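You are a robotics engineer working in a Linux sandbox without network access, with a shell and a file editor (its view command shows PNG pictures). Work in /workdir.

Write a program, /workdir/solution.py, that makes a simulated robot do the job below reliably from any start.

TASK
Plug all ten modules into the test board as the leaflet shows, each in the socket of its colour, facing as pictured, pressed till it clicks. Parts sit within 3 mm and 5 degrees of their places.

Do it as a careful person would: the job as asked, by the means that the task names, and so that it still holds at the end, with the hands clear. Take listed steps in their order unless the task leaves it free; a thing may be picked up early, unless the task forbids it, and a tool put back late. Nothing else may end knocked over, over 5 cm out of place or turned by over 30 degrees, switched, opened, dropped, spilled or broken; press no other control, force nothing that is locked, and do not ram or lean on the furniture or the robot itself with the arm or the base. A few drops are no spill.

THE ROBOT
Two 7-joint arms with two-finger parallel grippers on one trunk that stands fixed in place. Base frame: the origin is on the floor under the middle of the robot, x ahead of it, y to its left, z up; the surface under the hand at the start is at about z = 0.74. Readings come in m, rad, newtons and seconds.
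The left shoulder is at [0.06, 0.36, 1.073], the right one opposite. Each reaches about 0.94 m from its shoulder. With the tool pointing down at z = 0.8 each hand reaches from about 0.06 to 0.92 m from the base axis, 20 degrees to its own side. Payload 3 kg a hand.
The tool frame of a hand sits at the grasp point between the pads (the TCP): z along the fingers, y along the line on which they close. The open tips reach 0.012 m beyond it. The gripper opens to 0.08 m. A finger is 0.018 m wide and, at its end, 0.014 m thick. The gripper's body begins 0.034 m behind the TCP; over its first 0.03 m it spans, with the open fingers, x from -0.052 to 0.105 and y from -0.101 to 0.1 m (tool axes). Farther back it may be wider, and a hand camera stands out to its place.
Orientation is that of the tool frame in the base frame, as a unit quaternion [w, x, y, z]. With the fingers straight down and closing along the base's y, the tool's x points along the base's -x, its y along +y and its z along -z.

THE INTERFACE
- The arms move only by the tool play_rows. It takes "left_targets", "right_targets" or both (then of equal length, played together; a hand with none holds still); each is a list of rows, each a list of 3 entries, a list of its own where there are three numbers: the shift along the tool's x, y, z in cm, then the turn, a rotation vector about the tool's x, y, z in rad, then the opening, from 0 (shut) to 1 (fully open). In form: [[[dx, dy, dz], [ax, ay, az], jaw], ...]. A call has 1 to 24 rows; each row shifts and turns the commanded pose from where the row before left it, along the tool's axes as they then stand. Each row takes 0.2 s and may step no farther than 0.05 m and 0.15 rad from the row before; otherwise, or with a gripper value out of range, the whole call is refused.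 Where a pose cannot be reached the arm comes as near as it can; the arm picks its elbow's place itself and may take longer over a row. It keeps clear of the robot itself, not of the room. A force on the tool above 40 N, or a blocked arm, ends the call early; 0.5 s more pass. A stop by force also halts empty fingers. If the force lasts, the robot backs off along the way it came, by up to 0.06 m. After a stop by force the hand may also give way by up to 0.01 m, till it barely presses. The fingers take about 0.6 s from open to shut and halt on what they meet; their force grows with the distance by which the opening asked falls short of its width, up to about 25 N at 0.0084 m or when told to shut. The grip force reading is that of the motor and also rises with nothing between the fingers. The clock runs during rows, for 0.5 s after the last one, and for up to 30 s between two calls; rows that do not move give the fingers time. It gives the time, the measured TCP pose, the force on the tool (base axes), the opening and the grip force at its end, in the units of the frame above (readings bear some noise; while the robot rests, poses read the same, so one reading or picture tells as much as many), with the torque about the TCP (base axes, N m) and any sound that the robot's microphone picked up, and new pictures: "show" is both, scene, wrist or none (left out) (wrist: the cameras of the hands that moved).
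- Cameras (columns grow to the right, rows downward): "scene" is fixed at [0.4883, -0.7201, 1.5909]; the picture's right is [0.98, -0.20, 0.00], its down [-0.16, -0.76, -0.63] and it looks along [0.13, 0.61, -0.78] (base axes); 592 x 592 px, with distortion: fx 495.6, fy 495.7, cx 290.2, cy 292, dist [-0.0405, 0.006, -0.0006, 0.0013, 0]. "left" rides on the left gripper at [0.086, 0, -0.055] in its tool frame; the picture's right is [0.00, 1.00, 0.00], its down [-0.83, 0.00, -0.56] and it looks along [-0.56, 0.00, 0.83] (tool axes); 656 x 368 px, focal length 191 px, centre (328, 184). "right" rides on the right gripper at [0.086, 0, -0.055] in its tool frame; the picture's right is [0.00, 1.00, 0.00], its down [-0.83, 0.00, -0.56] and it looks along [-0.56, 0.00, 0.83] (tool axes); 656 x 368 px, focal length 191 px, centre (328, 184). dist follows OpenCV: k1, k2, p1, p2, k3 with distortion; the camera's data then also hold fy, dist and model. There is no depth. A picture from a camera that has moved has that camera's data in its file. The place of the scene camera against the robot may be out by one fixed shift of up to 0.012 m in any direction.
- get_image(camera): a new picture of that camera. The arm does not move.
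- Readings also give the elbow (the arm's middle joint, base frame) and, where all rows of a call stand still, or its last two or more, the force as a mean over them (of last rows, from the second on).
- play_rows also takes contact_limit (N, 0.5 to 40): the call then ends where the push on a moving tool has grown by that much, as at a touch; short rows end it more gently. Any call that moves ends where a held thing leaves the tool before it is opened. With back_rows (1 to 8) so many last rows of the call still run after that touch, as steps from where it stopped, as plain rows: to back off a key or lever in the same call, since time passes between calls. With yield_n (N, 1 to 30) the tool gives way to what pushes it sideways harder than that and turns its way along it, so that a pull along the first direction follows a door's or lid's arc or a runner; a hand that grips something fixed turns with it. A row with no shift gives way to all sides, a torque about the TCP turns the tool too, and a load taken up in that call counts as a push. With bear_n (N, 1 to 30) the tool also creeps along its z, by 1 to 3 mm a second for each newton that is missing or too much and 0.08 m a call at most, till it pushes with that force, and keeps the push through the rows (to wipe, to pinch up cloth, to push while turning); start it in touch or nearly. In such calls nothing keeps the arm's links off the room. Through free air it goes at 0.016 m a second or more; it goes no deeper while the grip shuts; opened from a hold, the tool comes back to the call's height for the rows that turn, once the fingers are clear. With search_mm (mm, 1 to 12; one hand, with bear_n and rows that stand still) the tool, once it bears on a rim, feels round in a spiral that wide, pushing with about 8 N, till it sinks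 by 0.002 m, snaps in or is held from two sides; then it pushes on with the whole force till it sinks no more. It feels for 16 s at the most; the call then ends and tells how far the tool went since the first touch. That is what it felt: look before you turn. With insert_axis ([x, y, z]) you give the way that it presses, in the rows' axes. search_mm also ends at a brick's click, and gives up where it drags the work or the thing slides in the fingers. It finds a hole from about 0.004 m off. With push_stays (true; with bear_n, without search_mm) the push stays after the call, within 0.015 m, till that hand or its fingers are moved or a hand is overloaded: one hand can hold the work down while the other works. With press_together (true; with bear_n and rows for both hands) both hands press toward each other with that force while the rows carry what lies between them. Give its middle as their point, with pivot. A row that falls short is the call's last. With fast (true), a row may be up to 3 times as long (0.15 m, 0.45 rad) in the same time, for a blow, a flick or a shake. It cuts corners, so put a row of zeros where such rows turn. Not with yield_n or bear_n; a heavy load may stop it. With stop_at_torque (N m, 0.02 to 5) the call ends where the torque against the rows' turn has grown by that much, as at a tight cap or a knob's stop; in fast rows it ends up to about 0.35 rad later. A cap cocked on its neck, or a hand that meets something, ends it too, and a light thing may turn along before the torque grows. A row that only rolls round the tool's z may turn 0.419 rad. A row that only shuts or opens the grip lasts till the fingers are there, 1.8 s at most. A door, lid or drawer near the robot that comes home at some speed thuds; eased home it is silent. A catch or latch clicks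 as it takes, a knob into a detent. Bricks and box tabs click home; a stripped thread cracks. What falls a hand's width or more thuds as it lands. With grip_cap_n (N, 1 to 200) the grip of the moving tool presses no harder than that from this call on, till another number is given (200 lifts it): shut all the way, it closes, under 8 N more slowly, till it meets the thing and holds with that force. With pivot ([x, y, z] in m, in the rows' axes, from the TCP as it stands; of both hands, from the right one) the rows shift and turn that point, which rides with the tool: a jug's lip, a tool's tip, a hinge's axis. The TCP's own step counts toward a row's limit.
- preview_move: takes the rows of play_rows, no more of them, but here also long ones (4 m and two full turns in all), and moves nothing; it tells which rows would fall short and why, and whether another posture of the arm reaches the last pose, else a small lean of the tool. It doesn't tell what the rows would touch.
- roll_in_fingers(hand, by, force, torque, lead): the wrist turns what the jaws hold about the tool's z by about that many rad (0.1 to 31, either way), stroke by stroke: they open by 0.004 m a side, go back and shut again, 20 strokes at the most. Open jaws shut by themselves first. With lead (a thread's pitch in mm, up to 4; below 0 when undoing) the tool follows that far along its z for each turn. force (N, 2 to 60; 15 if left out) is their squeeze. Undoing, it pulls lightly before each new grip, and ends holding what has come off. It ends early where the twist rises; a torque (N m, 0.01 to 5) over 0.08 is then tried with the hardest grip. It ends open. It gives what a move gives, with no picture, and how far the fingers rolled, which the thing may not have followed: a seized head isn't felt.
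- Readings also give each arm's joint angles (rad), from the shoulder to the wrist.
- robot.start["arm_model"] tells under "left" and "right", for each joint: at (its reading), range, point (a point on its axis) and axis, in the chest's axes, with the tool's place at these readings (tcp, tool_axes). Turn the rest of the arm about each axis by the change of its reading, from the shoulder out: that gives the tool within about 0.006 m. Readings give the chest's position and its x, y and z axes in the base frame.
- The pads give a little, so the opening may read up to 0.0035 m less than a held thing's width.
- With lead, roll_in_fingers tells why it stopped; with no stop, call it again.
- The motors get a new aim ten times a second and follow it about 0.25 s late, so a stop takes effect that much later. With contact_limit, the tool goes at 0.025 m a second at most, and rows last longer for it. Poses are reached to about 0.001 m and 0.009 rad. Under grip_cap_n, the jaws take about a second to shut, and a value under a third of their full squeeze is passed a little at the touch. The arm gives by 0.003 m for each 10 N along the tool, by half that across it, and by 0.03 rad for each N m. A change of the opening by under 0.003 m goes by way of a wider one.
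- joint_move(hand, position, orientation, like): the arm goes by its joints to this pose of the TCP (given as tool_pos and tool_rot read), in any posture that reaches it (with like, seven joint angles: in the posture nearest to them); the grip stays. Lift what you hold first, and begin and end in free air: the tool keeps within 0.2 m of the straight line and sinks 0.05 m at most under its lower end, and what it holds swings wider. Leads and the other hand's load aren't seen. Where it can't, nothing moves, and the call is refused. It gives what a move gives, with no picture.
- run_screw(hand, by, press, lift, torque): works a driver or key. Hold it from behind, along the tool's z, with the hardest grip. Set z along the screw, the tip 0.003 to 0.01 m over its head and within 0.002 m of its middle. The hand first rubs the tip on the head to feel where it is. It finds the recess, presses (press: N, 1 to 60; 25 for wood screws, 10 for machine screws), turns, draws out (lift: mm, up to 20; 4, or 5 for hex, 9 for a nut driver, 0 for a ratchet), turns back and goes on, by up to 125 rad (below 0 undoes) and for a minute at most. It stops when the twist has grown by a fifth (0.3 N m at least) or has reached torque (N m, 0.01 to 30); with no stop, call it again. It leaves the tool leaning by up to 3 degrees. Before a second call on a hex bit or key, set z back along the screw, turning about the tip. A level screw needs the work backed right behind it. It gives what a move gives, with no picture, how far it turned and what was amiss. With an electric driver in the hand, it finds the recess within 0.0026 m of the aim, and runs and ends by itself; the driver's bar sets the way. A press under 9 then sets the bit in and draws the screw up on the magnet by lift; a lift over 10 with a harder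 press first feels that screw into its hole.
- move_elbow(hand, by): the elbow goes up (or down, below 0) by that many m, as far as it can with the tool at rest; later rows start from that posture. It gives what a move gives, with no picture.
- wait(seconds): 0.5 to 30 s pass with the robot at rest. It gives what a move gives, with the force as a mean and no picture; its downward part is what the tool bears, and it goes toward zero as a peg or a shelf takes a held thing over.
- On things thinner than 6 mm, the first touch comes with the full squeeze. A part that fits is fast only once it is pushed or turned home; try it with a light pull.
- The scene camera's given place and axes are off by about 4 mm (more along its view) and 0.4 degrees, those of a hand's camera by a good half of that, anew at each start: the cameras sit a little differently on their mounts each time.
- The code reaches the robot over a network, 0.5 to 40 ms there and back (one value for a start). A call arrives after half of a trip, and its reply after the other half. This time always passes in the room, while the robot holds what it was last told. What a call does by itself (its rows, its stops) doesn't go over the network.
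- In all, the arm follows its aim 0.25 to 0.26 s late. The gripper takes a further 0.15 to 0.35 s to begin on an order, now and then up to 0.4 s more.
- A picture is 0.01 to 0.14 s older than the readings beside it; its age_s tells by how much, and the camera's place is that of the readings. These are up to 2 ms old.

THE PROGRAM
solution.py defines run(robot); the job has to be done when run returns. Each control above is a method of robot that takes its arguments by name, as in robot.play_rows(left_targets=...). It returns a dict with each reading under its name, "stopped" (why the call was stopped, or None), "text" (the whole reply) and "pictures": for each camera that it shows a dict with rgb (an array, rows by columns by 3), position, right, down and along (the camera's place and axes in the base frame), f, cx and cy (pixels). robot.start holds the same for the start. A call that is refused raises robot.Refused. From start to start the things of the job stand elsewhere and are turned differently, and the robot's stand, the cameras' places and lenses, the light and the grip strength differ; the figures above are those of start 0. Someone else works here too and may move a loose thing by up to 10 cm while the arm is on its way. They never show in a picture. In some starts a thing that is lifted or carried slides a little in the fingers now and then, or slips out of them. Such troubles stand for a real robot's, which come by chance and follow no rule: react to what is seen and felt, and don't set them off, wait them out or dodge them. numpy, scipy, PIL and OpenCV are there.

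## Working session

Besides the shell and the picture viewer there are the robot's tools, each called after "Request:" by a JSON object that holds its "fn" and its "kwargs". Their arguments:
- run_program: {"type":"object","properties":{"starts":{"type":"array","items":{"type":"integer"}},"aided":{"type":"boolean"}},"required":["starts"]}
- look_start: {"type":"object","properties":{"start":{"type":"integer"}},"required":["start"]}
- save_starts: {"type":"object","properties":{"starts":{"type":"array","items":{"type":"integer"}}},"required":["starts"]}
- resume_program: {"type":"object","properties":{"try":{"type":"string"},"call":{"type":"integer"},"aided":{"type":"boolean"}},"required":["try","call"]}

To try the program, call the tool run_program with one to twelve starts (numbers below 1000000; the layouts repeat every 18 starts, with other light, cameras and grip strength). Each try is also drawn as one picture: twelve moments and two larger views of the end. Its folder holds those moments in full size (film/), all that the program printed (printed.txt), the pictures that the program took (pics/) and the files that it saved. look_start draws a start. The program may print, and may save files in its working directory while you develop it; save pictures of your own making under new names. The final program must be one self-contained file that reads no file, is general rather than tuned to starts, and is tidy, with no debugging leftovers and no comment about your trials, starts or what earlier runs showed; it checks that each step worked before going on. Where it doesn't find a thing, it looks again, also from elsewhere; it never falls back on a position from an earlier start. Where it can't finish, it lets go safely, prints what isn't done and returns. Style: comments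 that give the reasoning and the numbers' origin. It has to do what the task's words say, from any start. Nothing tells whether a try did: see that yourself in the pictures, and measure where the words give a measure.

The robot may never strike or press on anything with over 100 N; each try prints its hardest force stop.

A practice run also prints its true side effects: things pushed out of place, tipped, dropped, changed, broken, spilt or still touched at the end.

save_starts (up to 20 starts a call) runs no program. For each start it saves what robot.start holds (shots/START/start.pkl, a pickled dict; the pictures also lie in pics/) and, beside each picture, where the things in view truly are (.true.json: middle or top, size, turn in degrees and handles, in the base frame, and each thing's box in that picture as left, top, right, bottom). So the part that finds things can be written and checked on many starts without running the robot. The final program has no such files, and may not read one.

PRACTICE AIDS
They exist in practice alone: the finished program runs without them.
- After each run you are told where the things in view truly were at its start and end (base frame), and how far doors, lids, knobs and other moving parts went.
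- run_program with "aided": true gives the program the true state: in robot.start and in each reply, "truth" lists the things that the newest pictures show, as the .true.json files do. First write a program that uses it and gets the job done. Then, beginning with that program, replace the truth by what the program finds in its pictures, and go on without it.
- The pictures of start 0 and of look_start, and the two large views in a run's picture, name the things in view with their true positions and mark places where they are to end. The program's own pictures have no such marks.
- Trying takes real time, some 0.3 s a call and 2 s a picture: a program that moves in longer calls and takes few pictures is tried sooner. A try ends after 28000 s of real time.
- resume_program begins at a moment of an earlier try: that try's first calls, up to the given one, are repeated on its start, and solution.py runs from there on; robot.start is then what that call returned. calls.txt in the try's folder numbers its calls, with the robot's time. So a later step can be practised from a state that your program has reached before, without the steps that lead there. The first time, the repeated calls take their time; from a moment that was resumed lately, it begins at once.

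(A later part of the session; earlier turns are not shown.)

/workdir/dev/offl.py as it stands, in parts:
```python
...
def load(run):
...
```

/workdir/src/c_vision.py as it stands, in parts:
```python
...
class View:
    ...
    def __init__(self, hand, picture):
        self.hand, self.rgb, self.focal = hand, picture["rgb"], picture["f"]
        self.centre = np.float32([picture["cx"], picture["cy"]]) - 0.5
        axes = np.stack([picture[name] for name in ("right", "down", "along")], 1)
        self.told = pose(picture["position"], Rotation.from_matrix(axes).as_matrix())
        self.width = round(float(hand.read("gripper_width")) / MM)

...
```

Request:
{"fn": "run_program", "kwargs": {"starts": [324,325,326,327,328,329]}}

```text
start 324: the program ran to its end; ended at 2212 s after 1160 calls; force stops 0; side effects: none; picture: runs/032_start324/film.png
truly, at the start (base frame, m): blue speed module middle [0.754, 0.345, 0.758], turned 143.0 degrees; blue speed module middle [0.51, -0.053, 0.758], turned 80.0 degrees; blue speed module middle [0.55, -0.118, 0.758], turned -43.0 degrees; blue speed module middle [0.85, -0.015, 0.746], turned 99.0 degrees; teal flight module middle [0.582, -0.191, 0.754], turned 22.0 degrees; beige satellite module middle [0.808, -0.035, 0.753], turned -61.0 degrees; white radio module middle [0.618, -0.125, 0.758], turned -90.0 degrees; purple video module middle [0.594, -0.51, 0.752], turned -25.0 degrees; black filter module middle [0.913, -0.347, 0.758], turned 171.0 degrees; yellow power plug middle [0.821, -0.164, 0.75], turned 175.0 degrees; module holder middle [0.715, -0.36, 0.748], turned -90.0 degrees; speed module holder middle [0.69, 0.177, 0.748], turned -90.0 degrees
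truly, at the end (base frame, m): blue speed module middle [0.753, -0.01, 0.775], turned -90.0 degrees; blue speed module middle [0.753, -0.05, 0.775], turned -89.0 degrees; blue speed module middle [0.753, -0.17, 0.775], turned -90.0 degrees; blue speed module middle [0.753, -0.13, 0.775], turned -90.0 degrees; teal flight module middle [0.688, -0.09, 0.771], turned -90.0 degrees; beige satellite module middle [0.707, -0.022, 0.768], turned -90.0 degrees; white radio module middle [0.664, -0.022, 0.775], turned -90.0 degrees; purple video module middle [0.707, -0.158, 0.769], turned -90.0 degrees; black filter module middle [0.753, -0.091, 0.775], turned -89.0 degrees; yellow power plug middle [0.664, -0.158, 0.775], turned -90.0 degrees; module holder middle [0.715, -0.36, 0.748], turned -90.0 degrees; speed module holder middle [0.69, 0.177, 0.748], turned -90.0 degrees
blue module plugged
setback: the blue module cannot be lowered onto its socket
setback: the blue module cannot be lowered onto its socket
setback: the blue module has left the fingers
blue module plugged
blue module plugged
blue module plugged
black module plugged
teal module plugged
beige module plugged
purple module plugged
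white module plugged
yellow module plugged
all ten modules are plugged

start 325: the program ran to its end; ended at 1575 s after 827 calls; force stops 0; side effects: none; picture: runs/032_start325/film.png
truly, at the start (base frame, m): blue speed module middle [0.577, 0.089, 0.758], turned -2.0 degrees; blue speed module middle [0.521, 0.417, 0.758], turned -165.0 degrees; blue speed module middle [0.587, 0.247, 0.758], turned -13.0 degrees; blue speed module middle [0.615, 0.148, 0.75], turned -50.0 degrees; teal flight module middle [0.58, -0.203, 0.76], turned 82.0 degrees; beige satellite module middle [0.844, 0.042, 0.751], turned -160.0 degrees; white radio module middle [0.807, -0.059, 0.758], turned -4.0 degrees; purple video module middle [0.523, 0.146, 0.752], turned 175.0 degrees; black filter module middle [0.834, -0.187, 0.758], turned 137.0 degrees; yellow power plug middle [0.518, -0.034, 0.758], turned -135.0 degrees; module holder middle [0.636, -0.184, 0.748], turned -78.0 degrees; speed module holder middle [0.69, 0.377, 0.748], turned -90.0 degrees
truly, at the end (base frame, m): blue speed module middle [0.753, 0.15, 0.775], turned -90.0 degrees; blue speed module middle [0.752, 0.03, 0.775], turned -90.0 degrees; blue speed module middle [0.753, 0.07, 0.775], turned -90.0 degrees; blue speed module middle [0.753, 0.19, 0.775], turned -90.0 degrees; teal flight module middle [0.688, 0.11, 0.771], turned -91.0 degrees; beige satellite module middle [0.707, 0.178, 0.768], turned -90.0 degrees; white radio module middle [0.664, 0.178, 0.775], turned -90.0 degrees; purple video module middle [0.707, 0.042, 0.769], turned -90.0 degrees; black filter module middle [0.752, 0.109, 0.775], turned -91.0 degrees; yellow power plug middle [0.664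, 0.042, 0.775], turned -90.0 degrees; speed module holder middle [0.69, 0.377, 0.748], turned -90.0 degrees; module holder middle [0.636, -0.184, 0.748], turned -78.0 degrees
blue module plugged
blue module plugged
blue module plugged
blue module plugged
black module plugged
teal module plugged
beige module plugged
purple module plugged
white module plugged
yellow module plugged
all ten modules are plugged

start 326: the program ran to its end; ended at 1976 s after 1018 calls; force stops 0; side effects: none; picture: runs/032_start326/film.png
truly, at the start (base frame, m): blue speed module middle [0.43, 0.139, 0.746], turned -7.0 degrees; blue speed module middle [0.522, 0.098, 0.758], turned 175.0 degrees; blue speed module middle [0.441, 0.319, 0.764], turned 91.0 degrees; blue speed module middle [0.82, -0.046, 0.758], turned -146.0 degrees; teal flight module middle [0.791, 0.033, 0.754], turned -174.0 degrees; beige satellite module middle [0.726, -0.286, 0.757], turned 52.0 degrees; white radio module middle [0.502, -0.037, 0.758], turned 87.0 degrees; purple video module middle [0.672, -0.106, 0.758], turned 69.0 degrees; black filter module middle [0.697, -0.205, 0.764], turned 45.0 degrees; yellow power plug middle [0.748, -0.416, 0.746], turned -8.0 degrees; speed module holder middle [0.518, 0.252, 0.748], turned -93.0 degrees; module holder middle [0.672, -0.292, 0.748], turned -95.0 degrees
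truly, at the end (base frame, m): blue speed module middle [0.703, 0.09, 0.775], turned -90.0 degrees; blue speed module middle [0.703, 0.05, 0.775], turned -90.0 degrees; blue speed module middle [0.702, -0.07, 0.775], turned -90.0 degrees; blue speed module middle [0.703, -0.03, 0.775], turned -90.0 degrees; teal flight module middle [0.638, 0.01, 0.771], turned -90.0 degrees; beige satellite module middle [0.657, 0.078, 0.768], turned -90.0 degrees; white radio module middle [0.614, 0.078, 0.775], turned -90.0 degrees; purple video module middle [0.657, -0.058, 0.769], turned -89.0 degrees; black filter module middle [0.703, 0.01, 0.775], turned -90.0 degrees; yellow power plug middle [0.614, -0.058, 0.775], turned -90.0 degrees; module holder middle [0.672, -0.292, 0.748], turned -95.0 degrees; speed module holder middle [0.518, 0.252, 0.748], turned -93.0 degrees
setback: the blue module has left the fingers
setback: the yellow module is not where it was
blue module plugged
blue module plugged
blue module plugged
blue module plugged
setback: the black module cannot be lowered onto its socket
black module plugged
teal module plugged
setback: the beige module has left the fingers
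beige module plugged
purple module plugged
white module plugged
yellow module plugged
all ten modules are plugged

start 327: the program ran to its end; ended at 1818 s after 971 calls; force stops 0; side effects: none; picture: runs/032_start327/film.png
truly, at the start (base frame, m): blue speed module middle [0.753, 0.267, 0.758], turned 129.0 degrees; blue speed module middle [0.534, 0.103, 0.758], turned 178.0 degrees; blue speed module middle [0.456, 0.182, 0.758], turned 150.0 degrees; blue speed module middle [0.445, -0.013, 0.758], turned -27.0 degrees; teal flight module middle [0.68, -0.247, 0.76], turned -176.0 degrees; beige satellite module middle [0.712, -0.15, 0.751], turned 176.0 degrees; white radio module middle [0.787, -0.116, 0.758], turned -28.0 degrees; purple video module middle [0.567, -0.074, 0.755], turned 157.0 degrees; black filter module middle [0.759, -0.082, 0.748], turned -22.0 degrees; yellow power plug middle [0.565, -0.282, 0.764], turned 177.0 degrees; speed module holder middle [0.64, 0.277, 0.748], turned -90.0 degrees; module holder middle [0.626, -0.302, 0.748], turned -101.0 degrees; leaflet middle [0.962, 0.046, 0.873], turned -92.0 degrees
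truly, at the end (base frame, m): blue speed module middle [0.703, -0.03, 0.775], turned -90.0 degrees; blue speed module middle [0.703, 0.09, 0.775], turned -90.0 degrees; blue speed module middle [0.703, 0.05, 0.775], turned -89.0 degrees; blue speed module middle [0.703, -0.07, 0.775], turned -90.0 degrees; teal flight module middle [0.638, 0.01, 0.771], turned -90.0 degrees; beige satellite module middle [0.657, 0.078, 0.768], turned -90.0 degrees; white radio module middle [0.614, 0.078, 0.775], turned -89.0 degrees; purple video module middle [0.657, -0.058, 0.769], turned -90.0 degrees; black filter module middle [0.703, 0.01, 0.775], turned -90.0 degrees; yellow power plug middle [0.614, -0.058, 0.775], turned -90.0 degrees; module holder middle [0.626, -0.302, 0.748], turned -101.0 degrees; speed module holder middle [0.64, 0.277, 0.748], turned -90.0 degrees
blue module plugged
blue module plugged
blue module plugged
blue module plugged
black module plugged
setback: the teal module has left the fingers
setback: the teal module is not where it was
teal module plugged
beige module plugged
purple module plugged
white module plugged
setback: the yellow module has left the fingers
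yellow module plugged
all ten modules are plugged

start 328: the program ran to its end; ended at 1713 s after 909 calls; force stops 0; side effects: none; picture: runs/032_start328/film.png
truly, at the start (base frame, m): blue speed module middle [0.758, 0.38, 0.764], turned 139.0 degrees; blue speed module middle [0.789, 0.264, 0.764], turned -169.0 degrees; blue speed module middle [0.566, 0.089, 0.758], turned -141.0 degrees; blue speed module middle [0.626, -0.009, 0.758], turned -153.0 degrees; teal flight module middle [0.696, -0.416, 0.757], turned -89.0 degrees; beige satellite module middle [0.612, -0.084, 0.751], turned -38.0 degrees; white radio module middle [0.585, -0.286, 0.758], turned -120.0 degrees; purple video module middle [0.842, -0.145, 0.752], turned 33.0 degrees; black filter module middle [0.561, -0.088, 0.758], turned -152.0 degrees; yellow power plug middle [0.856, -0.297, 0.764], turned 111.0 degrees; module holder middle [0.757, -0.301, 0.748], turned -81.0 degrees; speed module holder middle [0.752, 0.317, 0.748], turned -74.0 degrees
truly, at the end (base frame, m): blue speed module middle [0.803, -0.03, 0.775], turned -90.0 degrees; blue speed module middle [0.803, 0.05, 0.775], turned -90.0 degrees; blue speed module middle [0.803, -0.071, 0.775], turned -91.0 degrees; blue speed module middle [0.803, 0.09, 0.775], turned -90.0 degrees; teal flight module middle [0.738, 0.01, 0.771], turned -90.0 degrees; beige satellite module middle [0.757, 0.077, 0.768], turned -90.0 degrees; white radio module middle [0.714, 0.078, 0.775], turned -90.0 degrees; purple video module middle [0.757, -0.058, 0.769], turned -90.0 degrees; black filter module middle [0.803, 0.01, 0.775], turned -90.0 degrees; yellow power plug middle [0.714, -0.058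, 0.774], turned -90.0 degrees; speed module holder middle [0.752, 0.317, 0.748], turned -74.0 degrees; module holder middle [0.757, -0.301, 0.748], turned -81.0 degrees
blue module plugged
blue module plugged
blue module plugged
blue module plugged
black module plugged
teal module plugged
setback: the beige module is not where it was
beige module plugged
setback: the purple module has left the fingers
purple module plugged
setback: the white module has left the fingers
setback: the white module has left the fingers
white module plugged
yellow module plugged
all ten modules are plugged

start 329: the program ran to its end; ended at 1248 s after 682 calls; force stops 0; side effects: none; picture: runs/032_start329/film.png
truly, at the start (base frame, m): blue speed module middle [0.647, 0.459, 0.758], turned 70.0 degrees; blue speed module middle [0.825, 0.38, 0.758], turned 179.0 degrees; blue speed module middle [0.681, 0.412, 0.764], turned -152.0 degrees; blue speed module middle [0.779, 0.227, 0.758], turned -122.0 degrees; teal flight module middle [0.596, -0.083, 0.758], turned -28.0 degrees; beige satellite module middle [0.832, -0.216, 0.751], turned 79.0 degrees; white radio module middle [0.809, -0.074, 0.758], turned -28.0 degrees; purple video module middle [0.509, 0.092, 0.752], turned 55.0 degrees; black filter module middle [0.484, -0.328, 0.758], turned -136.0 degrees; yellow power plug middle [0.469, -0.081, 0.758], turned 68.0 degrees; speed module holder middle [0.64, 0.327, 0.748], turned -90.0 degrees; module holder middle [0.665, -0.21, 0.748], turned -90.0 degrees
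truly, at the end (base frame, m): blue speed module middle [0.703, -0.02, 0.775], turned -91.0 degrees; blue speed module middle [0.703, 0.02, 0.775], turned -90.0 degrees; blue speed module middle [0.703, 0.1, 0.775], turned -90.0 degrees; blue speed module middle [0.703, 0.14, 0.775], turned -90.0 degrees; teal flight module middle [0.638, 0.06, 0.771], turned -90.0 degrees; beige satellite module middle [0.657, 0.128, 0.768], turned -90.0 degrees; white radio module middle [0.614, 0.128, 0.775], turned -90.0 degrees; purple video module middle [0.657, -0.008, 0.769], turned -90.0 degrees; black filter module middle [0.703, 0.06, 0.775], turned -90.0 degrees; yellow power plug middle [0.614, -0.008, 0.775], turned -90.0 degrees; speed module holder middle [0.64, 0.327, 0.748], turned -90.0 degrees; module holder middle [0.665, -0.21, 0.748], turned -90.0 degrees
blue module plugged
blue module plugged
blue module plugged
blue module plugged
black module plugged
teal module plugged
beige module plugged
purple module plugged
white module plugged
yellow module plugged
all ten modules are plugged
```

```bash
cd /workdir; cmp solution.py dev/final_v3.py && echo same; ls runs | tail -8; cat dev/t_yaw.py
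```

```text
same
031_start322
031_start323
032_start324
032_start325
032_start326
032_start327
032_start328
032_start329
from offl import *
import pickle
def fitbest(M,seat,twists=()):
    starts = [pose(height * MM * Z) for height in (0, 4, 8)]
    starts += [pose(rotation=turn(tilt * DEG * axis)) for tilt in (-13, -6, 6, 13) for axis in (X, Y)]
    fits = np.array([fit_edges(M.sights, M.kind.shape, seat @ T, FREE, (4, 3, 2, 1.5)) for T in starts])
    mis = np.array([max(angle_between(T,seat) / (5 * DEG), np.linalg.norm(M.middle(T) - M.middle(seat)) / (3 * MM)) for T in fits])
    best = np.argmax(M.terms(fits, True)[:, 1].mean(0) * np.where(mis < 0.8, 1.15, 1))
    return mis[best], np.degrees(turn_vector((inverse(seat)@fits[best])[:3,:3]))
sides = np.array([(np.sin(z) * np.cos(a), np.sin(z) * np.sin(a), np.cos(z)) for z in np.radians([25, 40, 52]) for a in np.arange(12) * 30 * DEG])
for run in sys.argv[1:]:
    b,V=load(run); plug_all(b); allm=list(b.modules); ids=sorted(V)
    def aimed(v,m):
        d=v.eye-m.middle; return 0.135<np.linalg.norm(d)<0.19 and np.linalg.norm(np.cross(sides,d),axis=1).min()<4*MM and (sides@unit(d)).max()>0.999
    checks=[]
    for m in allm:
        hits=[k for k in range(22,len(ids)-2) if all(aimed(V[ids[k+j]],m) for j in range(3))]
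        if hits: checks.append((hits[0],m))
    b.modules=[]; out=[]
    for k,m in sorted(checks,key=lambda c:c[0]):
        b.modules.append(m); S=[b.sight(V[i],m.middle,m,3) for i in ids[k:k+3]]
        mis,tv=fitbest(Matcher(m.kind,S),m.pose); out.append(f"{m.kind.name[:3]} {mis:.2f} ({tv[0]:.1f},{tv[1]:.1f},{tv[2]:.1f})")
    print(run,'check',' | '.join(out),flush=True)
    b.modules=allm; halves = carry(b.board, np.array([(-50, 0, 35), (50, 0, 35)]) * MM)
    class P: pass
    p=P(); p.middle=halves[0]
    hits=[k for k in range(len(ids)-30,len(ids)-5) if all(aimed(V[ids[k+j]],p) for j in range(3))]
    if hits:
        k=hits[0]; out=[]
        for m in allm:
            S=[b.sight(V[i],m.middle,m,3) for i in ids[k:k+6]]
            mis,tv=fitbest(Matcher(m.kind,S),m.pose); out.append(f"{m.kind.name[:3]} {mis:.2f} ({tv[0]:.1f},{tv[1]:.1f},{tv[2]:.1f})")
        print(run,'final',' | '.join(out),flush=True)
```

View /workdir/runs/032_start324/film.png

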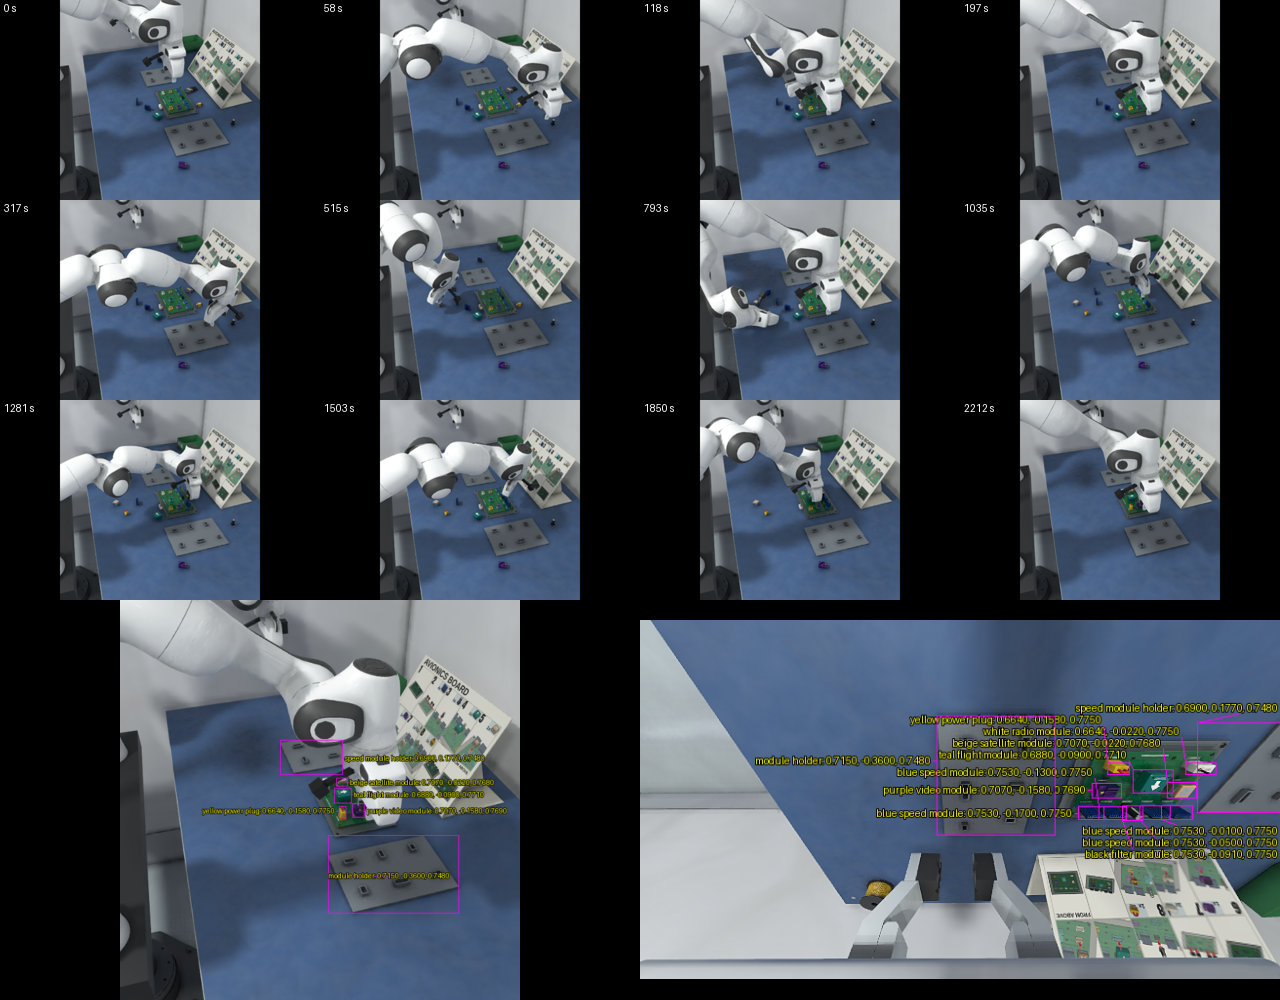

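```bash
cd /workdir/dev; (nohup python t_yaw.py 032_start324 032_start325 032_start326 032_start327 032_start328 032_start329 > /tmp/yaw032.txt 2>&1 &); sleep 45; cat /tmp/yaw032.txt; sed -n 1,40p offl.py
```

```text
032_start324 check blu 0.70 (-3.4,-0.9,-0.2) | blu 0.49 (-1.0,0.3,0.7) | blu 0.68 (-1.6,-0.2,-3.0) | bla 0.42 (0.3,1.3,-1.6) | tea 0.12 (-0.1,0.6,0.2) | bei 0.19 (0.1,0.1,-0.1) | pur 0.17 (0.7,0.2,-0.4) | whi 0.22 (-0.7,-0.3,0.4) | yel 0.28 (0.6,0.6,-1.1)
"""Rebuilds views and calibration from a run folder of the final program."""
import json,glob,re,sys,types
exec(''.join(open(f).read() for f in sorted(glob.glob('/workdir/src/*.py'))))
class H:
    def __init__(s,side): s.side=side; s.mount,s.offset,s.balance=np.eye(4),np.zeros(3),np.ones(3)
    def read(s,n): return 0.08
def load(run):
    hands={s:H(s) for s in('left','right')}; V={}
    fs=sorted((int(f.split('/')[-1].split('_')[0]),f) for f in glob.glob(f'/workdir/runs/{run}/pics/*.json'))
    for n,f in fs:
        if n==0: continue
        j=json.load(open(f)); j['rgb']=cv2.imread(f[:-4]+'png')[...,::-1].copy(); V[n]=View(hands[f.split('_')[-1][:-5]],j)
    L=list(V.values()); sv=L[:14]
    for h in hands.values(): h.balance=white_balance([v for v in sv if v.hand is h])
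    b=Bench(); b.find_fixtures(sv); b.calibrate(L[:22],list(hands.values())); b.find_fixtures(L[:22])
    return b,V
def plug_all(b):
    b.modules=[]
    for k in KINDS:
        for so in k.sockets: m=Module(k,b.seat(so),True); m.socket=so; b.modules.append(m)
def measure(b,m,views):
    S=[b.sight(v,m.middle,m,3) for v in views]; seen=fit_edges(S,m.kind.shape,m.pose,FREE,(4,3,2,1.5)); off=inverse(m.pose)@seen
    return np.linalg.norm(carry(off,m.kind.middle[None])-m.kind.middle)/MM, np.degrees(turn_vector(off[:3,:3])), edge_support(S,m.kind.shape,seen)
```

Request:
{"fn": "run_program", "kwargs": {"starts": [330,331,332,333,334,335]}}

```text
start 330: the program ran to its end; ended at 1630 s after 863 calls; force stops 0; side effects: none; picture: runs/033_start330/film.png
truly, at the start (base frame, m): blue speed module middle [0.704, 0.397, 0.758], turned 177.0 degrees; blue speed module middle [0.513, -0.066, 0.758], turned 82.0 degrees; blue speed module middle [0.807, -0.004, 0.758], turned -114.0 degrees; blue speed module middle [0.547, 0.286, 0.764], turned -121.0 degrees; teal flight module middle [0.662, -0.199, 0.76], turned -103.0 degrees; beige satellite module middle [0.641, -0.058, 0.757], turned 71.0 degrees; white radio module middle [0.459, 0.133, 0.758], turned 39.0 degrees; purple video module middle [0.729, -0.059, 0.758], turned -141.0 degrees; black filter module middle [0.811, -0.052, 0.758], turned 89.0 degrees; yellow power plug middle [0.53, 0.006, 0.758], turned 110.0 degrees; speed module holder middle [0.555, 0.291, 0.748], turned -92.0 degrees; module holder middle [0.615, -0.239, 0.748], turned -86.0 degrees
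truly, at the end (base frame, m): blue speed module middle [0.703, 0.02, 0.775], turned -90.0 degrees; blue speed module middle [0.703, 0.1, 0.775], turned -90.0 degrees; blue speed module middle [0.703, -0.02, 0.775], turned -90.0 degrees; blue speed module middle [0.703, 0.14, 0.775], turned -90.0 degrees; teal flight module middle [0.638, 0.06, 0.771], turned -90.0 degrees; beige satellite module middle [0.657, 0.128, 0.768], turned -90.0 degrees; white radio module middle [0.614, 0.128, 0.775], turned -89.0 degrees; purple video module middle [0.657, -0.008, 0.769], turned -90.0 degrees; black filter module middle [0.703, 0.06, 0.775], turned -90.0 degrees; yellow power plug middle [0.614, -0.008, 0.775], turned -90.0 degrees; speed module holder middle [0.555, 0.291, 0.748], turned -92.0 degrees; module holder middle [0.615, -0.239, 0.748], turned -86.0 degrees
blue module plugged
blue module plugged
blue module plugged
blue module plugged
black module plugged
teal module plugged
beige module plugged
purple module plugged
white module plugged
setback: the yellow module has left the fingers
setback: the yellow module has left the fingers
yellow module plugged
all ten modules are plugged

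start 331: the program ran to its end; ended at 1499 s after 806 calls; force stops 0; side effects: none; picture: runs/033_start331/film.png
truly, at the start (base frame, m): blue speed module middle [0.448, -0.022, 0.758], turned 103.0 degrees; blue speed module middle [0.822, -0.096, 0.758], turned 84.0 degrees; blue speed module middle [0.505, 0.023, 0.758], turned 38.0 degrees; blue speed module middle [0.458, 0.229, 0.758], turned 91.0 degrees; teal flight module middle [0.507, -0.334, 0.754], turned 23.0 degrees; beige satellite module middle [0.828, -0.148, 0.751], turned -54.0 degrees; white radio module middle [0.709, 0.044, 0.749], turned 7.0 degrees; purple video module middle [0.534, -0.174, 0.752], turned -153.0 degrees; black filter module middle [0.61, -0.398, 0.764], turned -84.0 degrees; yellow power plug middle [0.794, -0.245, 0.758], turned -87.0 degrees; speed module holder middle [0.64, 0.177, 0.748], turned -90.0 degrees; module holder middle [0.666, -0.363, 0.748], turned -89.0 degrees; leaflet middle [0.982, -0.027, 0.873], turned -86.0 degrees
truly, at the end (base frame, m): blue speed module middle [0.703, -0.17, 0.775], turned -90.0 degrees; blue speed module middle [0.703, -0.13, 0.775], turned -90.0 degrees; blue speed module middle [0.703, -0.01, 0.775], turned -91.0 degrees; blue speed module middle [0.703, -0.05, 0.775], turned -91.0 degrees; teal flight module middle [0.638, -0.09, 0.771], turned -89.0 degrees; beige satellite module middle [0.657, -0.022, 0.768], turned -90.0 degrees; white radio module middle [0.614, -0.022, 0.775], turned -90.0 degrees; purple video module middle [0.657, -0.158, 0.769], turned -90.0 degrees; black filter module middle [0.703, -0.09, 0.775], turned -90.0 degrees; yellow power plug middle [0.614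, -0.158, 0.775], turned -89.0 degrees; module holder middle [0.666, -0.363, 0.748], turned -89.0 degrees; speed module holder middle [0.64, 0.177, 0.748], turned -90.0 degrees; green stock bin middle [0.98, 0.49, 0.775], turned -86.0 degrees
setback: the white module is not where it was
blue module plugged
blue module plugged
blue module plugged
blue module plugged
black module plugged
teal module plugged
beige module plugged
purple module plugged
white module plugged
yellow module plugged
all ten modules are plugged

start 332: the program ran to its end; ended at 1741 s after 923 calls; force stops 0; side effects: none; picture: runs/033_start332/film.png
truly, at the start (base frame, m): blue speed module middle [0.657, 0.344, 0.764], turned 178.0 degrees; blue speed module middle [0.8, 0.381, 0.758], turned -2.0 degrees; blue speed module middle [0.48, 0.261, 0.758], turned -161.0 degrees; blue speed module middle [0.795, 0.101, 0.758], turned 54.0 degrees; teal flight module middle [0.677, -0.215, 0.76], turned -15.0 degrees; beige satellite module middle [0.678, 0.172, 0.756], turned 136.0 degrees; white radio module middle [0.752, -0.281, 0.764], turned 141.0 degrees; purple video module middle [0.513, -0.019, 0.752], turned 162.0 degrees; black filter module middle [0.533, -0.197, 0.764], turned 30.0 degrees; yellow power plug middle [0.738, -0.114, 0.764], turned 54.0 degrees; module holder middle [0.645, -0.214, 0.748], turned -79.0 degrees; speed module holder middle [0.639, 0.322, 0.748], turned -95.0 degrees
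truly, at the end (base frame, m): blue speed module middle [0.703, -0.02, 0.775], turned -90.0 degrees; blue speed module middle [0.703, 0.14, 0.775], turned -90.0 degrees; blue speed module middle [0.703, 0.1, 0.775], turned -90.0 degrees; blue speed module middle [0.703, 0.019, 0.775], turned -91.0 degrees; teal flight module middle [0.638, 0.06, 0.771], turned -90.0 degrees; beige satellite module middle [0.657, 0.128, 0.768], turned -90.0 degrees; white radio module middle [0.614, 0.128, 0.775], turned -90.0 degrees; purple video module middle [0.657, -0.008, 0.769], turned -90.0 degrees; black filter module middle [0.702, 0.059, 0.775], turned -91.0 degrees; yellow power plug middle [0.614, -0.008, 0.774], turned -90.0 degrees; speed module holder middle [0.639, 0.322, 0.748], turned -95.0 degrees; module holder middle [0.645, -0.214, 0.748], turned -79.0 degrees
setback: the blue module has left the fingers
blue module plugged
blue module plugged
setback: the blue module has left the fingers
blue module plugged
blue module plugged
black module plugged
teal module plugged
beige module plugged
purple module plugged
white module plugged
yellow module plugged
all ten modules are plugged

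start 333: the program ran to its end; ended at 1437 s after 764 calls; force stops 0; side effects: none; picture: runs/033_start333/film.png
truly, at the start (base frame, m): blue speed module middle [0.592, 0.189, 0.758], turned 41.0 degrees; blue speed module middle [0.826, 0.176, 0.758], turned 85.0 degrees; blue speed module middle [0.805, 0.336, 0.758], turned -166.0 degrees; blue speed module middle [0.652, 0.478, 0.758], turned -12.0 degrees; teal flight module middle [0.667, -0.091, 0.754], turned 178.0 degrees; beige satellite module middle [0.571, 0.001, 0.751], turned -41.0 degrees; white radio module middle [0.855, 0.104, 0.758], turned -125.0 degrees; purple video module middle [0.834, -0.042, 0.752], turned -9.0 degrees; black filter module middle [0.724, -0.23, 0.754], turned 74.0 degrees; yellow power plug middle [0.773, -0.198, 0.764], turned 171.0 degrees; speed module holder middle [0.69, 0.327, 0.748], turned -90.0 degrees; module holder middle [0.737, -0.242, 0.748], turned -102.0 degrees
truly, at the end (base frame, m): blue speed module middle [0.753, 0.14, 0.775], turned -90.0 degrees; blue speed module middle [0.753, -0.021, 0.775], turned -90.0 degrees; blue speed module middle [0.753, 0.019, 0.775], turned -91.0 degrees; blue speed module middle [0.753, 0.1, 0.775], turned -90.0 degrees; teal flight module middle [0.688, 0.059, 0.771], turned -90.0 degrees; beige satellite module middle [0.707, 0.128, 0.768], turned -90.0 degrees; white radio module middle [0.664, 0.127, 0.775], turned -92.0 degrees; purple video module middle [0.707, -0.008, 0.769], turned -89.0 degrees; black filter module middle [0.753, 0.059, 0.775], turned -90.0 degrees; yellow power plug middle [0.664, -0.008, 0.775], turned -90.0 degrees; speed module holder middle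 [0.69, 0.327, 0.748], turned -90.0 degrees; module holder middle [0.737, -0.242, 0.748], turned -102.0 degrees
blue module plugged
blue module plugged
blue module plugged
blue module plugged
black module plugged
teal module plugged
beige module plugged
purple module plugged
white module plugged
yellow module plugged
all ten modules are plugged

start 334: the program ran to its end; ended at 1892 s after 1008 calls; force stops 0; side effects: none; picture: runs/033_start334/film.png
truly, at the start (base frame, m): blue speed module middle [0.733, 0.17, 0.764], turned -34.0 degrees; blue speed module middle [0.851, -0.034, 0.758], turned -57.0 degrees; blue speed module middle [0.822, 0.354, 0.758], turned -88.0 degrees; blue speed module middle [0.833, 0.018, 0.758], turned 33.0 degrees; teal flight module middle [0.425, -0.266, 0.754], turned -114.0 degrees; beige satellite module middle [0.632, -0.081, 0.757], turned -173.0 degrees; white radio module middle [0.633, -0.413, 0.758], turned -107.0 degrees; purple video module middle [0.927, -0.323, 0.752], turned -132.0 degrees; black filter module middle [0.608, -0.147, 0.747], turned -46.0 degrees; yellow power plug middle [0.753, -0.219, 0.752], turned -82.0 degrees; speed module holder middle [0.728, 0.194, 0.748], turned -86.0 degrees; module holder middle [0.713, -0.271, 0.748], turned -89.0 degrees
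truly, at the end (base frame, m): blue speed module middle [0.753, 0.04, 0.775], turned -90.0 degrees; blue speed module middle [0.753, -0.12, 0.775], turned -90.0 degrees; blue speed module middle [0.753, 0.0, 0.775], turned -91.0 degrees; blue speed module middle [0.753, -0.08, 0.775], turned -89.0 degrees; teal flight module middle [0.688, -0.04, 0.771], turned -90.0 degrees; beige satellite module middle [0.707, 0.028, 0.768], turned -90.0 degrees; white radio module middle [0.664, 0.028, 0.775], turned -90.0 degrees; purple video module middle [0.707, -0.108, 0.769], turned -89.0 degrees; black filter module middle [0.753, -0.04, 0.775], turned -90.0 degrees; yellow power plug middle [0.665, -0.108, 0.775], turned -90.0 degrees; module holder middle [0.713, -0.271, 0.748], turned -89.0 degrees; speed module holder middle [0.728, 0.194, 0.748], turned -86.0 degrees
setback: the black module is not where it was
blue module plugged
blue module plugged
blue module plugged
blue module plugged
black module plugged
setback: the teal module has left the fingers
setback: the teal module has left the fingers
teal module plugged
beige module plugged
purple module plugged
white module plugged
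yellow module plugged
all ten modules are plugged

start 335: the program ran to its end; ended at 1408 s after 752 calls; force stops 0; side effects: none; picture: runs/033_start335/film.png
truly, at the start (base frame, m): blue speed module middle [0.766, 0.187, 0.746], turned 75.0 degrees; blue speed module middle [0.795, 0.3, 0.758], turned 144.0 degrees; blue speed module middle [0.786, 0.369, 0.758], turned -109.0 degrees; blue speed module middle [0.506, 0.357, 0.758], turned 90.0 degrees; teal flight module middle [0.478, 0.028, 0.754], turned 130.0 degrees; beige satellite module middle [0.375, 0.041, 0.751], turned -47.0 degrees; white radio module middle [0.567, 0.153, 0.758], turned -133.0 degrees; purple video module middle [0.553, 0.021, 0.752], turned -72.0 degrees; black filter module middle [0.741, -0.22, 0.764], turned 88.0 degrees; yellow power plug middle [0.478, 0.151, 0.758], turned -77.0 degrees; speed module holder middle [0.64, 0.377, 0.748], turned -90.0 degrees; module holder middle [0.694, -0.19, 0.748], turned -87.0 degrees; leaflet middle [0.945, 0.219, 0.873], turned -88.0 degrees
truly, at the end (base frame, m): blue speed module middle [0.703, 0.15, 0.775], turned -90.0 degrees; blue speed module middle [0.703, 0.19, 0.775], turned -90.0 degrees; blue speed module middle [0.703, 0.07, 0.775], turned -90.0 degrees; blue speed module middle [0.703, 0.03, 0.775], turned -90.0 degrees; teal flight module middle [0.638, 0.11, 0.771], turned -90.0 degrees; beige satellite module middle [0.657, 0.178, 0.768], turned -90.0 degrees; white radio module middle [0.614, 0.178, 0.775], turned -90.0 degrees; purple video module middle [0.657, 0.042, 0.769], turned -90.0 degrees; black filter module middle [0.702, 0.11, 0.775], turned -90.0 degrees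; yellow power plug middle [0.614, 0.042, 0.774], turned -90.0 degrees; speed module holder middle [0.64, 0.377, 0.748], turned -90.0 degrees; module holder middle [0.694, -0.19, 0.748], turned -87.0 degrees; leaflet middle [0.945, 0.219, 0.873], turned -88.0 degrees
blue module plugged
blue module plugged
blue module plugged
blue module plugged
black module plugged
teal module plugged
beige module plugged
purple module plugged
white module plugged
yellow module plugged
all ten modules are plugged
```

```bash
cd /workdir; cmp solution.py dev/final_v3.py && echo same; cat /tmp/yaw032.txt; cd dev; nproc; for s in 330 331 332 333 334 335; do (nohup python t_yaw.py 033_start$s > /tmp/yaw033_$s.txt 2>&1 &); done; sleep 150; cat /tmp/yaw033_*.txt
```

```text
same
032_start324 check blu 0.70 (-3.4,-0.9,-0.2) | blu 0.49 (-1.0,0.3,0.7) | blu 0.68 (-1.6,-0.2,-3.0) | bla 0.42 (0.3,1.3,-1.6) | tea 0.12 (-0.1,0.6,0.2) | bei 0.19 (0.1,0.1,-0.1) | pur 0.17 (0.7,0.2,-0.4) | whi 0.22 (-0.7,-0.3,0.4) | yel 0.28 (0.6,0.6,-1.1)
032_start324 final blu 0.52 (2.5,0.1,0.5) | blu 0.51 (2.3,0.4,1.0) | blu 0.30 (-1.3,-0.5,-0.6) | blu 0.37 (-1.1,0.6,0.2) | bla 0.35 (-0.1,1.6,0.6) | tea 0.11 (-0.2,0.4,0.4) | bei 0.20 (-0.9,0.1,-0.4) | pur 0.14 (0.6,0.0,-0.1) | whi 0.31 (-1.5,-0.3,0.2) | yel 0.42 (1.6,0.0,-1.3)
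032_start325 check blu 0.31 (-0.9,0.2,0.7) | blu 0.32 (-0.6,0.4,0.8) | blu 0.60 (-2.7,-0.2,-1.3) | blu 0.31 (0.8,0.6,-1.1) | bla 0.58 (2.7,1.0,-0.6) | tea 0.32 (1.5,-0.0,-0.4) | bei 0.17 (0.2,0.6,0.1) | pur 0.35 (1.1,1.3,0.1) | whi 0.14 (0.0,-0.2,0.6) | yel 0.59 (2.8,0.6,-1.0)
032_start325 final blu 0.37 (0.9,-1.5,0.5) | blu 0.39 (-0.8,0.3,0.4) | blu 0.38 (-0.6,0.9,-0.7) | blu 0.51 (2.4,0.4,-0.7) | bla 0.52 (2.4,0.7,-0.8) | tea 0.29 (1.3,-0.5,-0.5) | bei 0.15 (0.2,0.5,-0.3) | pur 0.14 (0.6,0.3,0.0) | whi 0.14 (-0.0,-0.2,0.2) | yel 0.30 (0.9,0.7,-0.9)
032_start326 check blu 0.37 (0.6,-0.2,0.4) | blu 0.31 (-0.6,0.3,0.5) | blu 0.76 (3.8,0.0,0.3) | blu 0.58 (-2.7,-0.1,0.7) | bla 0.24 (0.1,-0.1,-0.6) | tea 0.11 (0.3,-0.2,0.5) | bei 0.14 (-0.1,-0.2,0.1) | pur 0.23 (-0.4,0.5,0.3) | whi 0.20 (-0.8,-0.3,0.2) | yel 0.37 (0.9,-1.6,-0.3)
032_start326 final blu 0.31 (-0.9,-1.1,-0.0) | blu 0.29 (-1.1,0.1,-0.9) | blu 0.44 (1.9,0.1,-1.0) | blu 0.59 (2.9,0.2,0.4) | bla 0.23 (-0.3,-1.1,-0.3) | tea 0.14 (0.4,0.0,0.6) | bei 0.13 (-0.3,-0.1,0.2) | pur 0.19 (-0.5,0.4,0.7) | whi 0.21 (-0.9,-0.6,0.1) | yel 0.14 (0.7,-0.1,0.0)
032_start327 check blu 0.46 (-0.3,0.3,0.6) | blu 0.29 (-1.1,-0.7,-0.6) | blu 0.29 (-0.9,-0.3,0.9) | blu 0.35 (-0.4,0.3,-0.7) | bla 0.47 (0.5,-0.8,2.2) | tea 0.20 (0.1,0.1,-0.3) | pur 0.16 (-0.5,0.6,0.1) | yel 0.50 (2.5,0.2,-0.4)
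032_start327 final blu 0.32 (-0.3,0.2,-0.2) | blu 0.51 (-1.4,-0.4,2.1) | blu 0.37 (-0.9,-0.2,-1.0) | blu 0.47 (-2.3,-0.2,-0.5) | bla 0.27 (0.1,-0.2,-0.4) | tea 0.23 (-0.5,0.0,-0.1) | bei 0.23 (-0.3,1.1,0.1) | pur 0.20 (-0.4,0.0,0.2) | whi 0.26 (0.4,0.2,1.2) | yel 0.50 (2.4,-0.2,-0.7)
032_start328 check blu 0.33 (0.4,0.1,0.1) | blu 0.28 (-1.1,0.3,-0.5) | blu 0.42 (-0.2,-0.4,-0.2) | blu 0.48 (-2.1,-0.5,0.2) | bla 0.46 (1.6,-1.3,0.9) | tea 0.14 (0.3,0.2,0.3) | bei 0.10 (-0.2,-0.0,-0.2) | pur 0.23 (0.1,1.0,-0.5) | whi 0.19 (0.0,-0.9,-0.4) | yel 0.36 (-1.8,-0.3,0.1)
032_start328 final blu 0.18 (-0.6,-0.2,0.3) | blu 0.31 (-0.8,0.1,-0.1) | blu 0.60 (3.0,0.2,-0.5) | blu 0.26 (-0.5,0.1,-1.0) | bla 0.37 (1.6,0.7,0.7) | tea 0.13 (0.4,-0.1,0.5) | bei 0.13 (0.5,0.1,-0.4) | pur 0.26 (0.9,0.8,-0.4) | whi 0.20 (0.6,-0.3,-0.0) | yel 0.29 (-1.4,0.4,-0.2)
032_start329 check blu 0.40 (-0.9,0.3,0.1) | blu 0.41 (-1.5,0.7,-0.3) | blu 0.39 (-1.2,0.5,-0.6) | blu 0.43 (-2.0,0.0,0.7) | bla 0.21 (-0.4,0.0,-0.6) | bei 0.14 (0.2,0.3,0.0) | yel 0.18 (-0.3,-0.6,0.6)
2
```

```bash
sleep 200; cat /tmp/yaw033_*.txt; pgrep -af t_yaw; cd /workdir; ls runs/033_start330 runs/033_start330/film
```

```text
033_start330 check blu 0.55 (-2.6,0.5,-0.6) | blu 0.35 (-0.6,0.5,-0.9) | blu 0.37 (-0.7,0.1,0.3) | blu 0.31 (-0.7,0.3,0.8) | bla 0.42 (1.0,0.3,1.8) | tea 0.18 (-0.6,0.1,0.2) | bei 0.16 (-0.1,0.3,-0.0) | pur 0.17 (-0.3,0.3,0.3) | whi 0.19 (0.1,-0.1,0.7) | yel 0.20 (-0.6,0.7,-0.4)
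033_start330 final blu 0.47 (2.1,-0.2,-1.1) | blu 0.36 (-0.2,-0.2,0.7) | blu 0.35 (-0.0,0.8,-1.4) | blu 0.33 (-1.1,0.5,-0.2) | bla 0.28 (0.9,-0.1,-1.1) | tea 0.16 (-0.5,-0.0,0.2) | bei 0.17 (-0.2,-0.4,-0.2) | pur 0.33 (1.5,-0.6,0.2) | whi 0.15 (0.1,-0.3,0.6) | yel 0.16 (0.4,0.4,0.5)
033_start331 check blu 0.31 (-0.7,0.0,-0.3) | blu 0.38 (0.3,0.2,0.2) | blu 0.39 (-1.0,0.3,-0.4) | blu 0.34 (-1.7,0.2,-0.1) | bla 0.31 (0.5,0.3,0.8) | tea 0.27 (1.1,0.5,0.6) | bei 0.14 (0.1,-0.3,-0.1) | pur 0.14 (0.0,0.4,-0.1) | whi 0.17 (-0.3,-0.2,0.2) | yel 0.26 (0.8,-0.5,0.8)
033_start331 final blu 0.36 (-1.7,-0.0,-0.4) | blu 0.39 (-1.3,0.4,-0.6) | blu 0.41 (-0.7,0.2,0.3) | blu 0.28 (-1.0,-0.0,-0.5) | bla 0.24 (-0.9,-0.1,-0.8) | tea 0.23 (0.9,0.2,0.7) | bei 0.12 (0.5,-0.2,-0.0) | pur 0.17 (0.2,-0.1,0.1) | whi 0.22 (-0.3,0.1,0.3) | yel 0.20 (0.4,0.8,0.4)
033_start332 check blu 0.26 (-0.2,-0.0,-0.1) | blu 0.35 (-1.0,0.2,-0.3) | blu 0.79 (-3.8,1.0,-0.2) | blu 0.48 (-2.2,0.3,-0.9) | bla 0.49 (2.2,0.2,1.0) | tea 0.11 (-0.4,-0.3,-0.1) | bei 0.12 (-0.0,-0.4,0.1) | pur 0.19 (0.3,0.9,-0.3) | whi 0.26 (0.3,-0.1,-0.1) | yel 0.24 (0.6,0.4,1.0)
033_start332 final blu 0.28 (-0.4,-0.1,0.2) | blu 0.32 (1.5,-0.4,-0.1) | blu 0.39 (-0.1,0.1,-0.0) | blu 0.39 (-0.7,0.6,-0.0) | bla 0.43 (2.1,0.1,0.2) | tea 0.09 (-0.3,0.1,0.0) | bei 0.18 (0.4,0.7,-0.4) | pur 0.16 (0.2,0.2,-0.4) | whi 0.24 (-0.2,-0.5,-0.4) | yel 0.15 (0.3,-0.3,-0.3)
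033_start333 check blu 0.30 (-0.8,-0.4,0.2) | blu 0.35 (-0.5,-0.5,-0.0) | blu 0.37 (-0.7,0.4,-0.9) | blu 0.38 (-0.7,0.3,0.7) | bla 0.53 (-0.5,-0.0,-2.6) | tea 0.20 (-0.1,0.2,-0.4) | pur 0.20 (-0.1,0.9,0.3) | whi 0.37 (-0.5,-0.3,-1.8) | yel 0.58 (2.8,0.7,-0.4)
033_start333 final blu 0.29 (-1.3,0.1,0.4) | blu 0.33 (1.6,-0.2,0.4) | blu 0.38 (-0.5,-0.2,-1.2) | blu 0.34 (-1.1,0.8,-0.3) | bla 0.36 (0.5,-0.0,0.1) | tea 0.19 (-0.3,0.3,-0.2) | bei 0.30 (-0.3,1.4,-0.5) | pur 0.23 (-0.3,0.8,0.5) | whi 0.42 (-1.0,-0.1,-1.8) | yel 0.45 (1.9,0.6,-1.0)
033_start334 check blu 0.35 (-0.6,0.3,0.0) | blu 0.51 (-1.9,-0.1,-1.7) | blu 0.41 (-1.0,0.2,0.8) | bla 0.32 (0.1,-0.3,-0.4) | tea 0.14 (-0.6,0.1,0.4) | bei 0.13 (0.5,-0.4,-0.0) | pur 0.23 (-0.1,-0.1,1.1) | whi 0.20 (0.2,-0.2,-0.3) | yel 0.61 (-3.0,-0.1,-0.1)
033_start334 final blu 0.30 (-0.9,-0.8,-0.9) | blu 0.39 (-1.9,0.2,-0.5) | blu 0.27 (-0.5,0.6,-0.4) | blu 0.29 (-0.8,0.7,0.7) | bla 0.34 (0.3,-0.1,-0.5) | tea 0.11 (-0.4,0.3,0.1) | bei 0.09 (0.3,0.3,0.1) | pur 0.23 (0.2,0.5,1.0) | whi 0.25 (-0.6,0.2,0.2) | yel 0.80 (-4.0,0.1,-0.1)
033_start335 check blu 0.36 (-1.3,0.1,0.3) | blu 0.37 (-0.9,0.2,0.1) | blu 0.23 (0.4,0.1,-0.6) | bla 0.49 (2.2,0.6,1.0) | tea 0.10 (0.0,-0.0,0.5) | bei 0.17 (0.9,-0.1,0.1) | whi 0.20 (-0.0,-0.5,0.3) | yel 0.18 (0.9,-0.1,-0.1)
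033_start335 final blu 0.28 (0.0,-0.7,-0.3) | blu 0.54 (2.7,0.4,-0.1) | blu 0.38 (-0.5,0.0,0.3) | blu 0.37 (-1.1,0.4,-0.1) | bla 0.77 (3.5,1.5,-0.3) | tea 0.10 (-0.1,-0.3,0.4) | bei 0.16 (0.5,0.6,0.1) | pur 0.16 (0.4,0.3,0.4) | whi 0.27 (-0.4,-0.2,0.1) | yel 0.23 (0.4,0.3,-0.4)
runs/033_start330:
calls.txt
film
film.png
pics
printed.txt
solution.py

runs/033_start330/film:
00_0s.png
01_45s.png
02_100s.png
03_175s.png
04_259s.png
05_366s.png
06_581s.png
07_805s.png
08_991s.png
09_1159s.png
10_1434s.png
11_1630s.png
```

```bash
cd /workdir; python - <<'E'
import glob,json,cv2,numpy as np
teal={324:(.688,-.09),325:(.688,.11),326:(.638,.01),327:(.638,.01),328:(.738,.01),329:(.638,.06),330:(.638,.06),331:(.638,-.09),332:(.638,.06),333:(.688,.059),334:(.688,-.04),335:(.638,.11)}
tiles=[]
for s,(tx,ty) in teal.items():
    d=glob.glob(f'runs/03[23]_start{s}')[0]
    fs=sorted(glob.glob(d+'/pics/*.json'),key=lambda f:int(f.split('/')[-1].split('_')[0]))[-6:]
    best=None
    # board plane as seen from above: picture's up = +x, left = +y
    u,v=np.meshgrid(np.arange(420),np.arange(300))
    P=np.stack([tx+0.022+(150-v)*0.00053,ty+(210-u)*0.00053,np.full(u.shape,0.775)],-1)
    for f in fs:
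        j=json.load(open(f)); R=np.array([j['right'],j['down'],j['along']]); L=(P-j['position'])@R.T
        uv=j['f']*L[...,:2]/L[...,2:]+[j['cx'],j['cy']]
        ok=((uv[...,0]>0)&(uv[...,0]<655)&(uv[...,1]>0)&(uv[...,1]<235)).mean()
        e=np.array(j['position'])-P[150,210]; sc=ok+0.8*e[2]/np.linalg.norm(e)
        if best is None or sc>best[0]: best=(sc,f,uv)
    im=cv2.remap(cv2.imread(best[1][:-4]+'png'),np.float32(best[2]),None,cv2.INTER_CUBIC)
    cv2.putText(im,str(s),(4,18),0,0.6,(255,255,255),2); tiles.append(im)
cv2.imwrite('v.png',np.vstack([np.hstack(tiles[i:i+4]) for i in (0,4,8)]))
E
```

```text
(no output)
```

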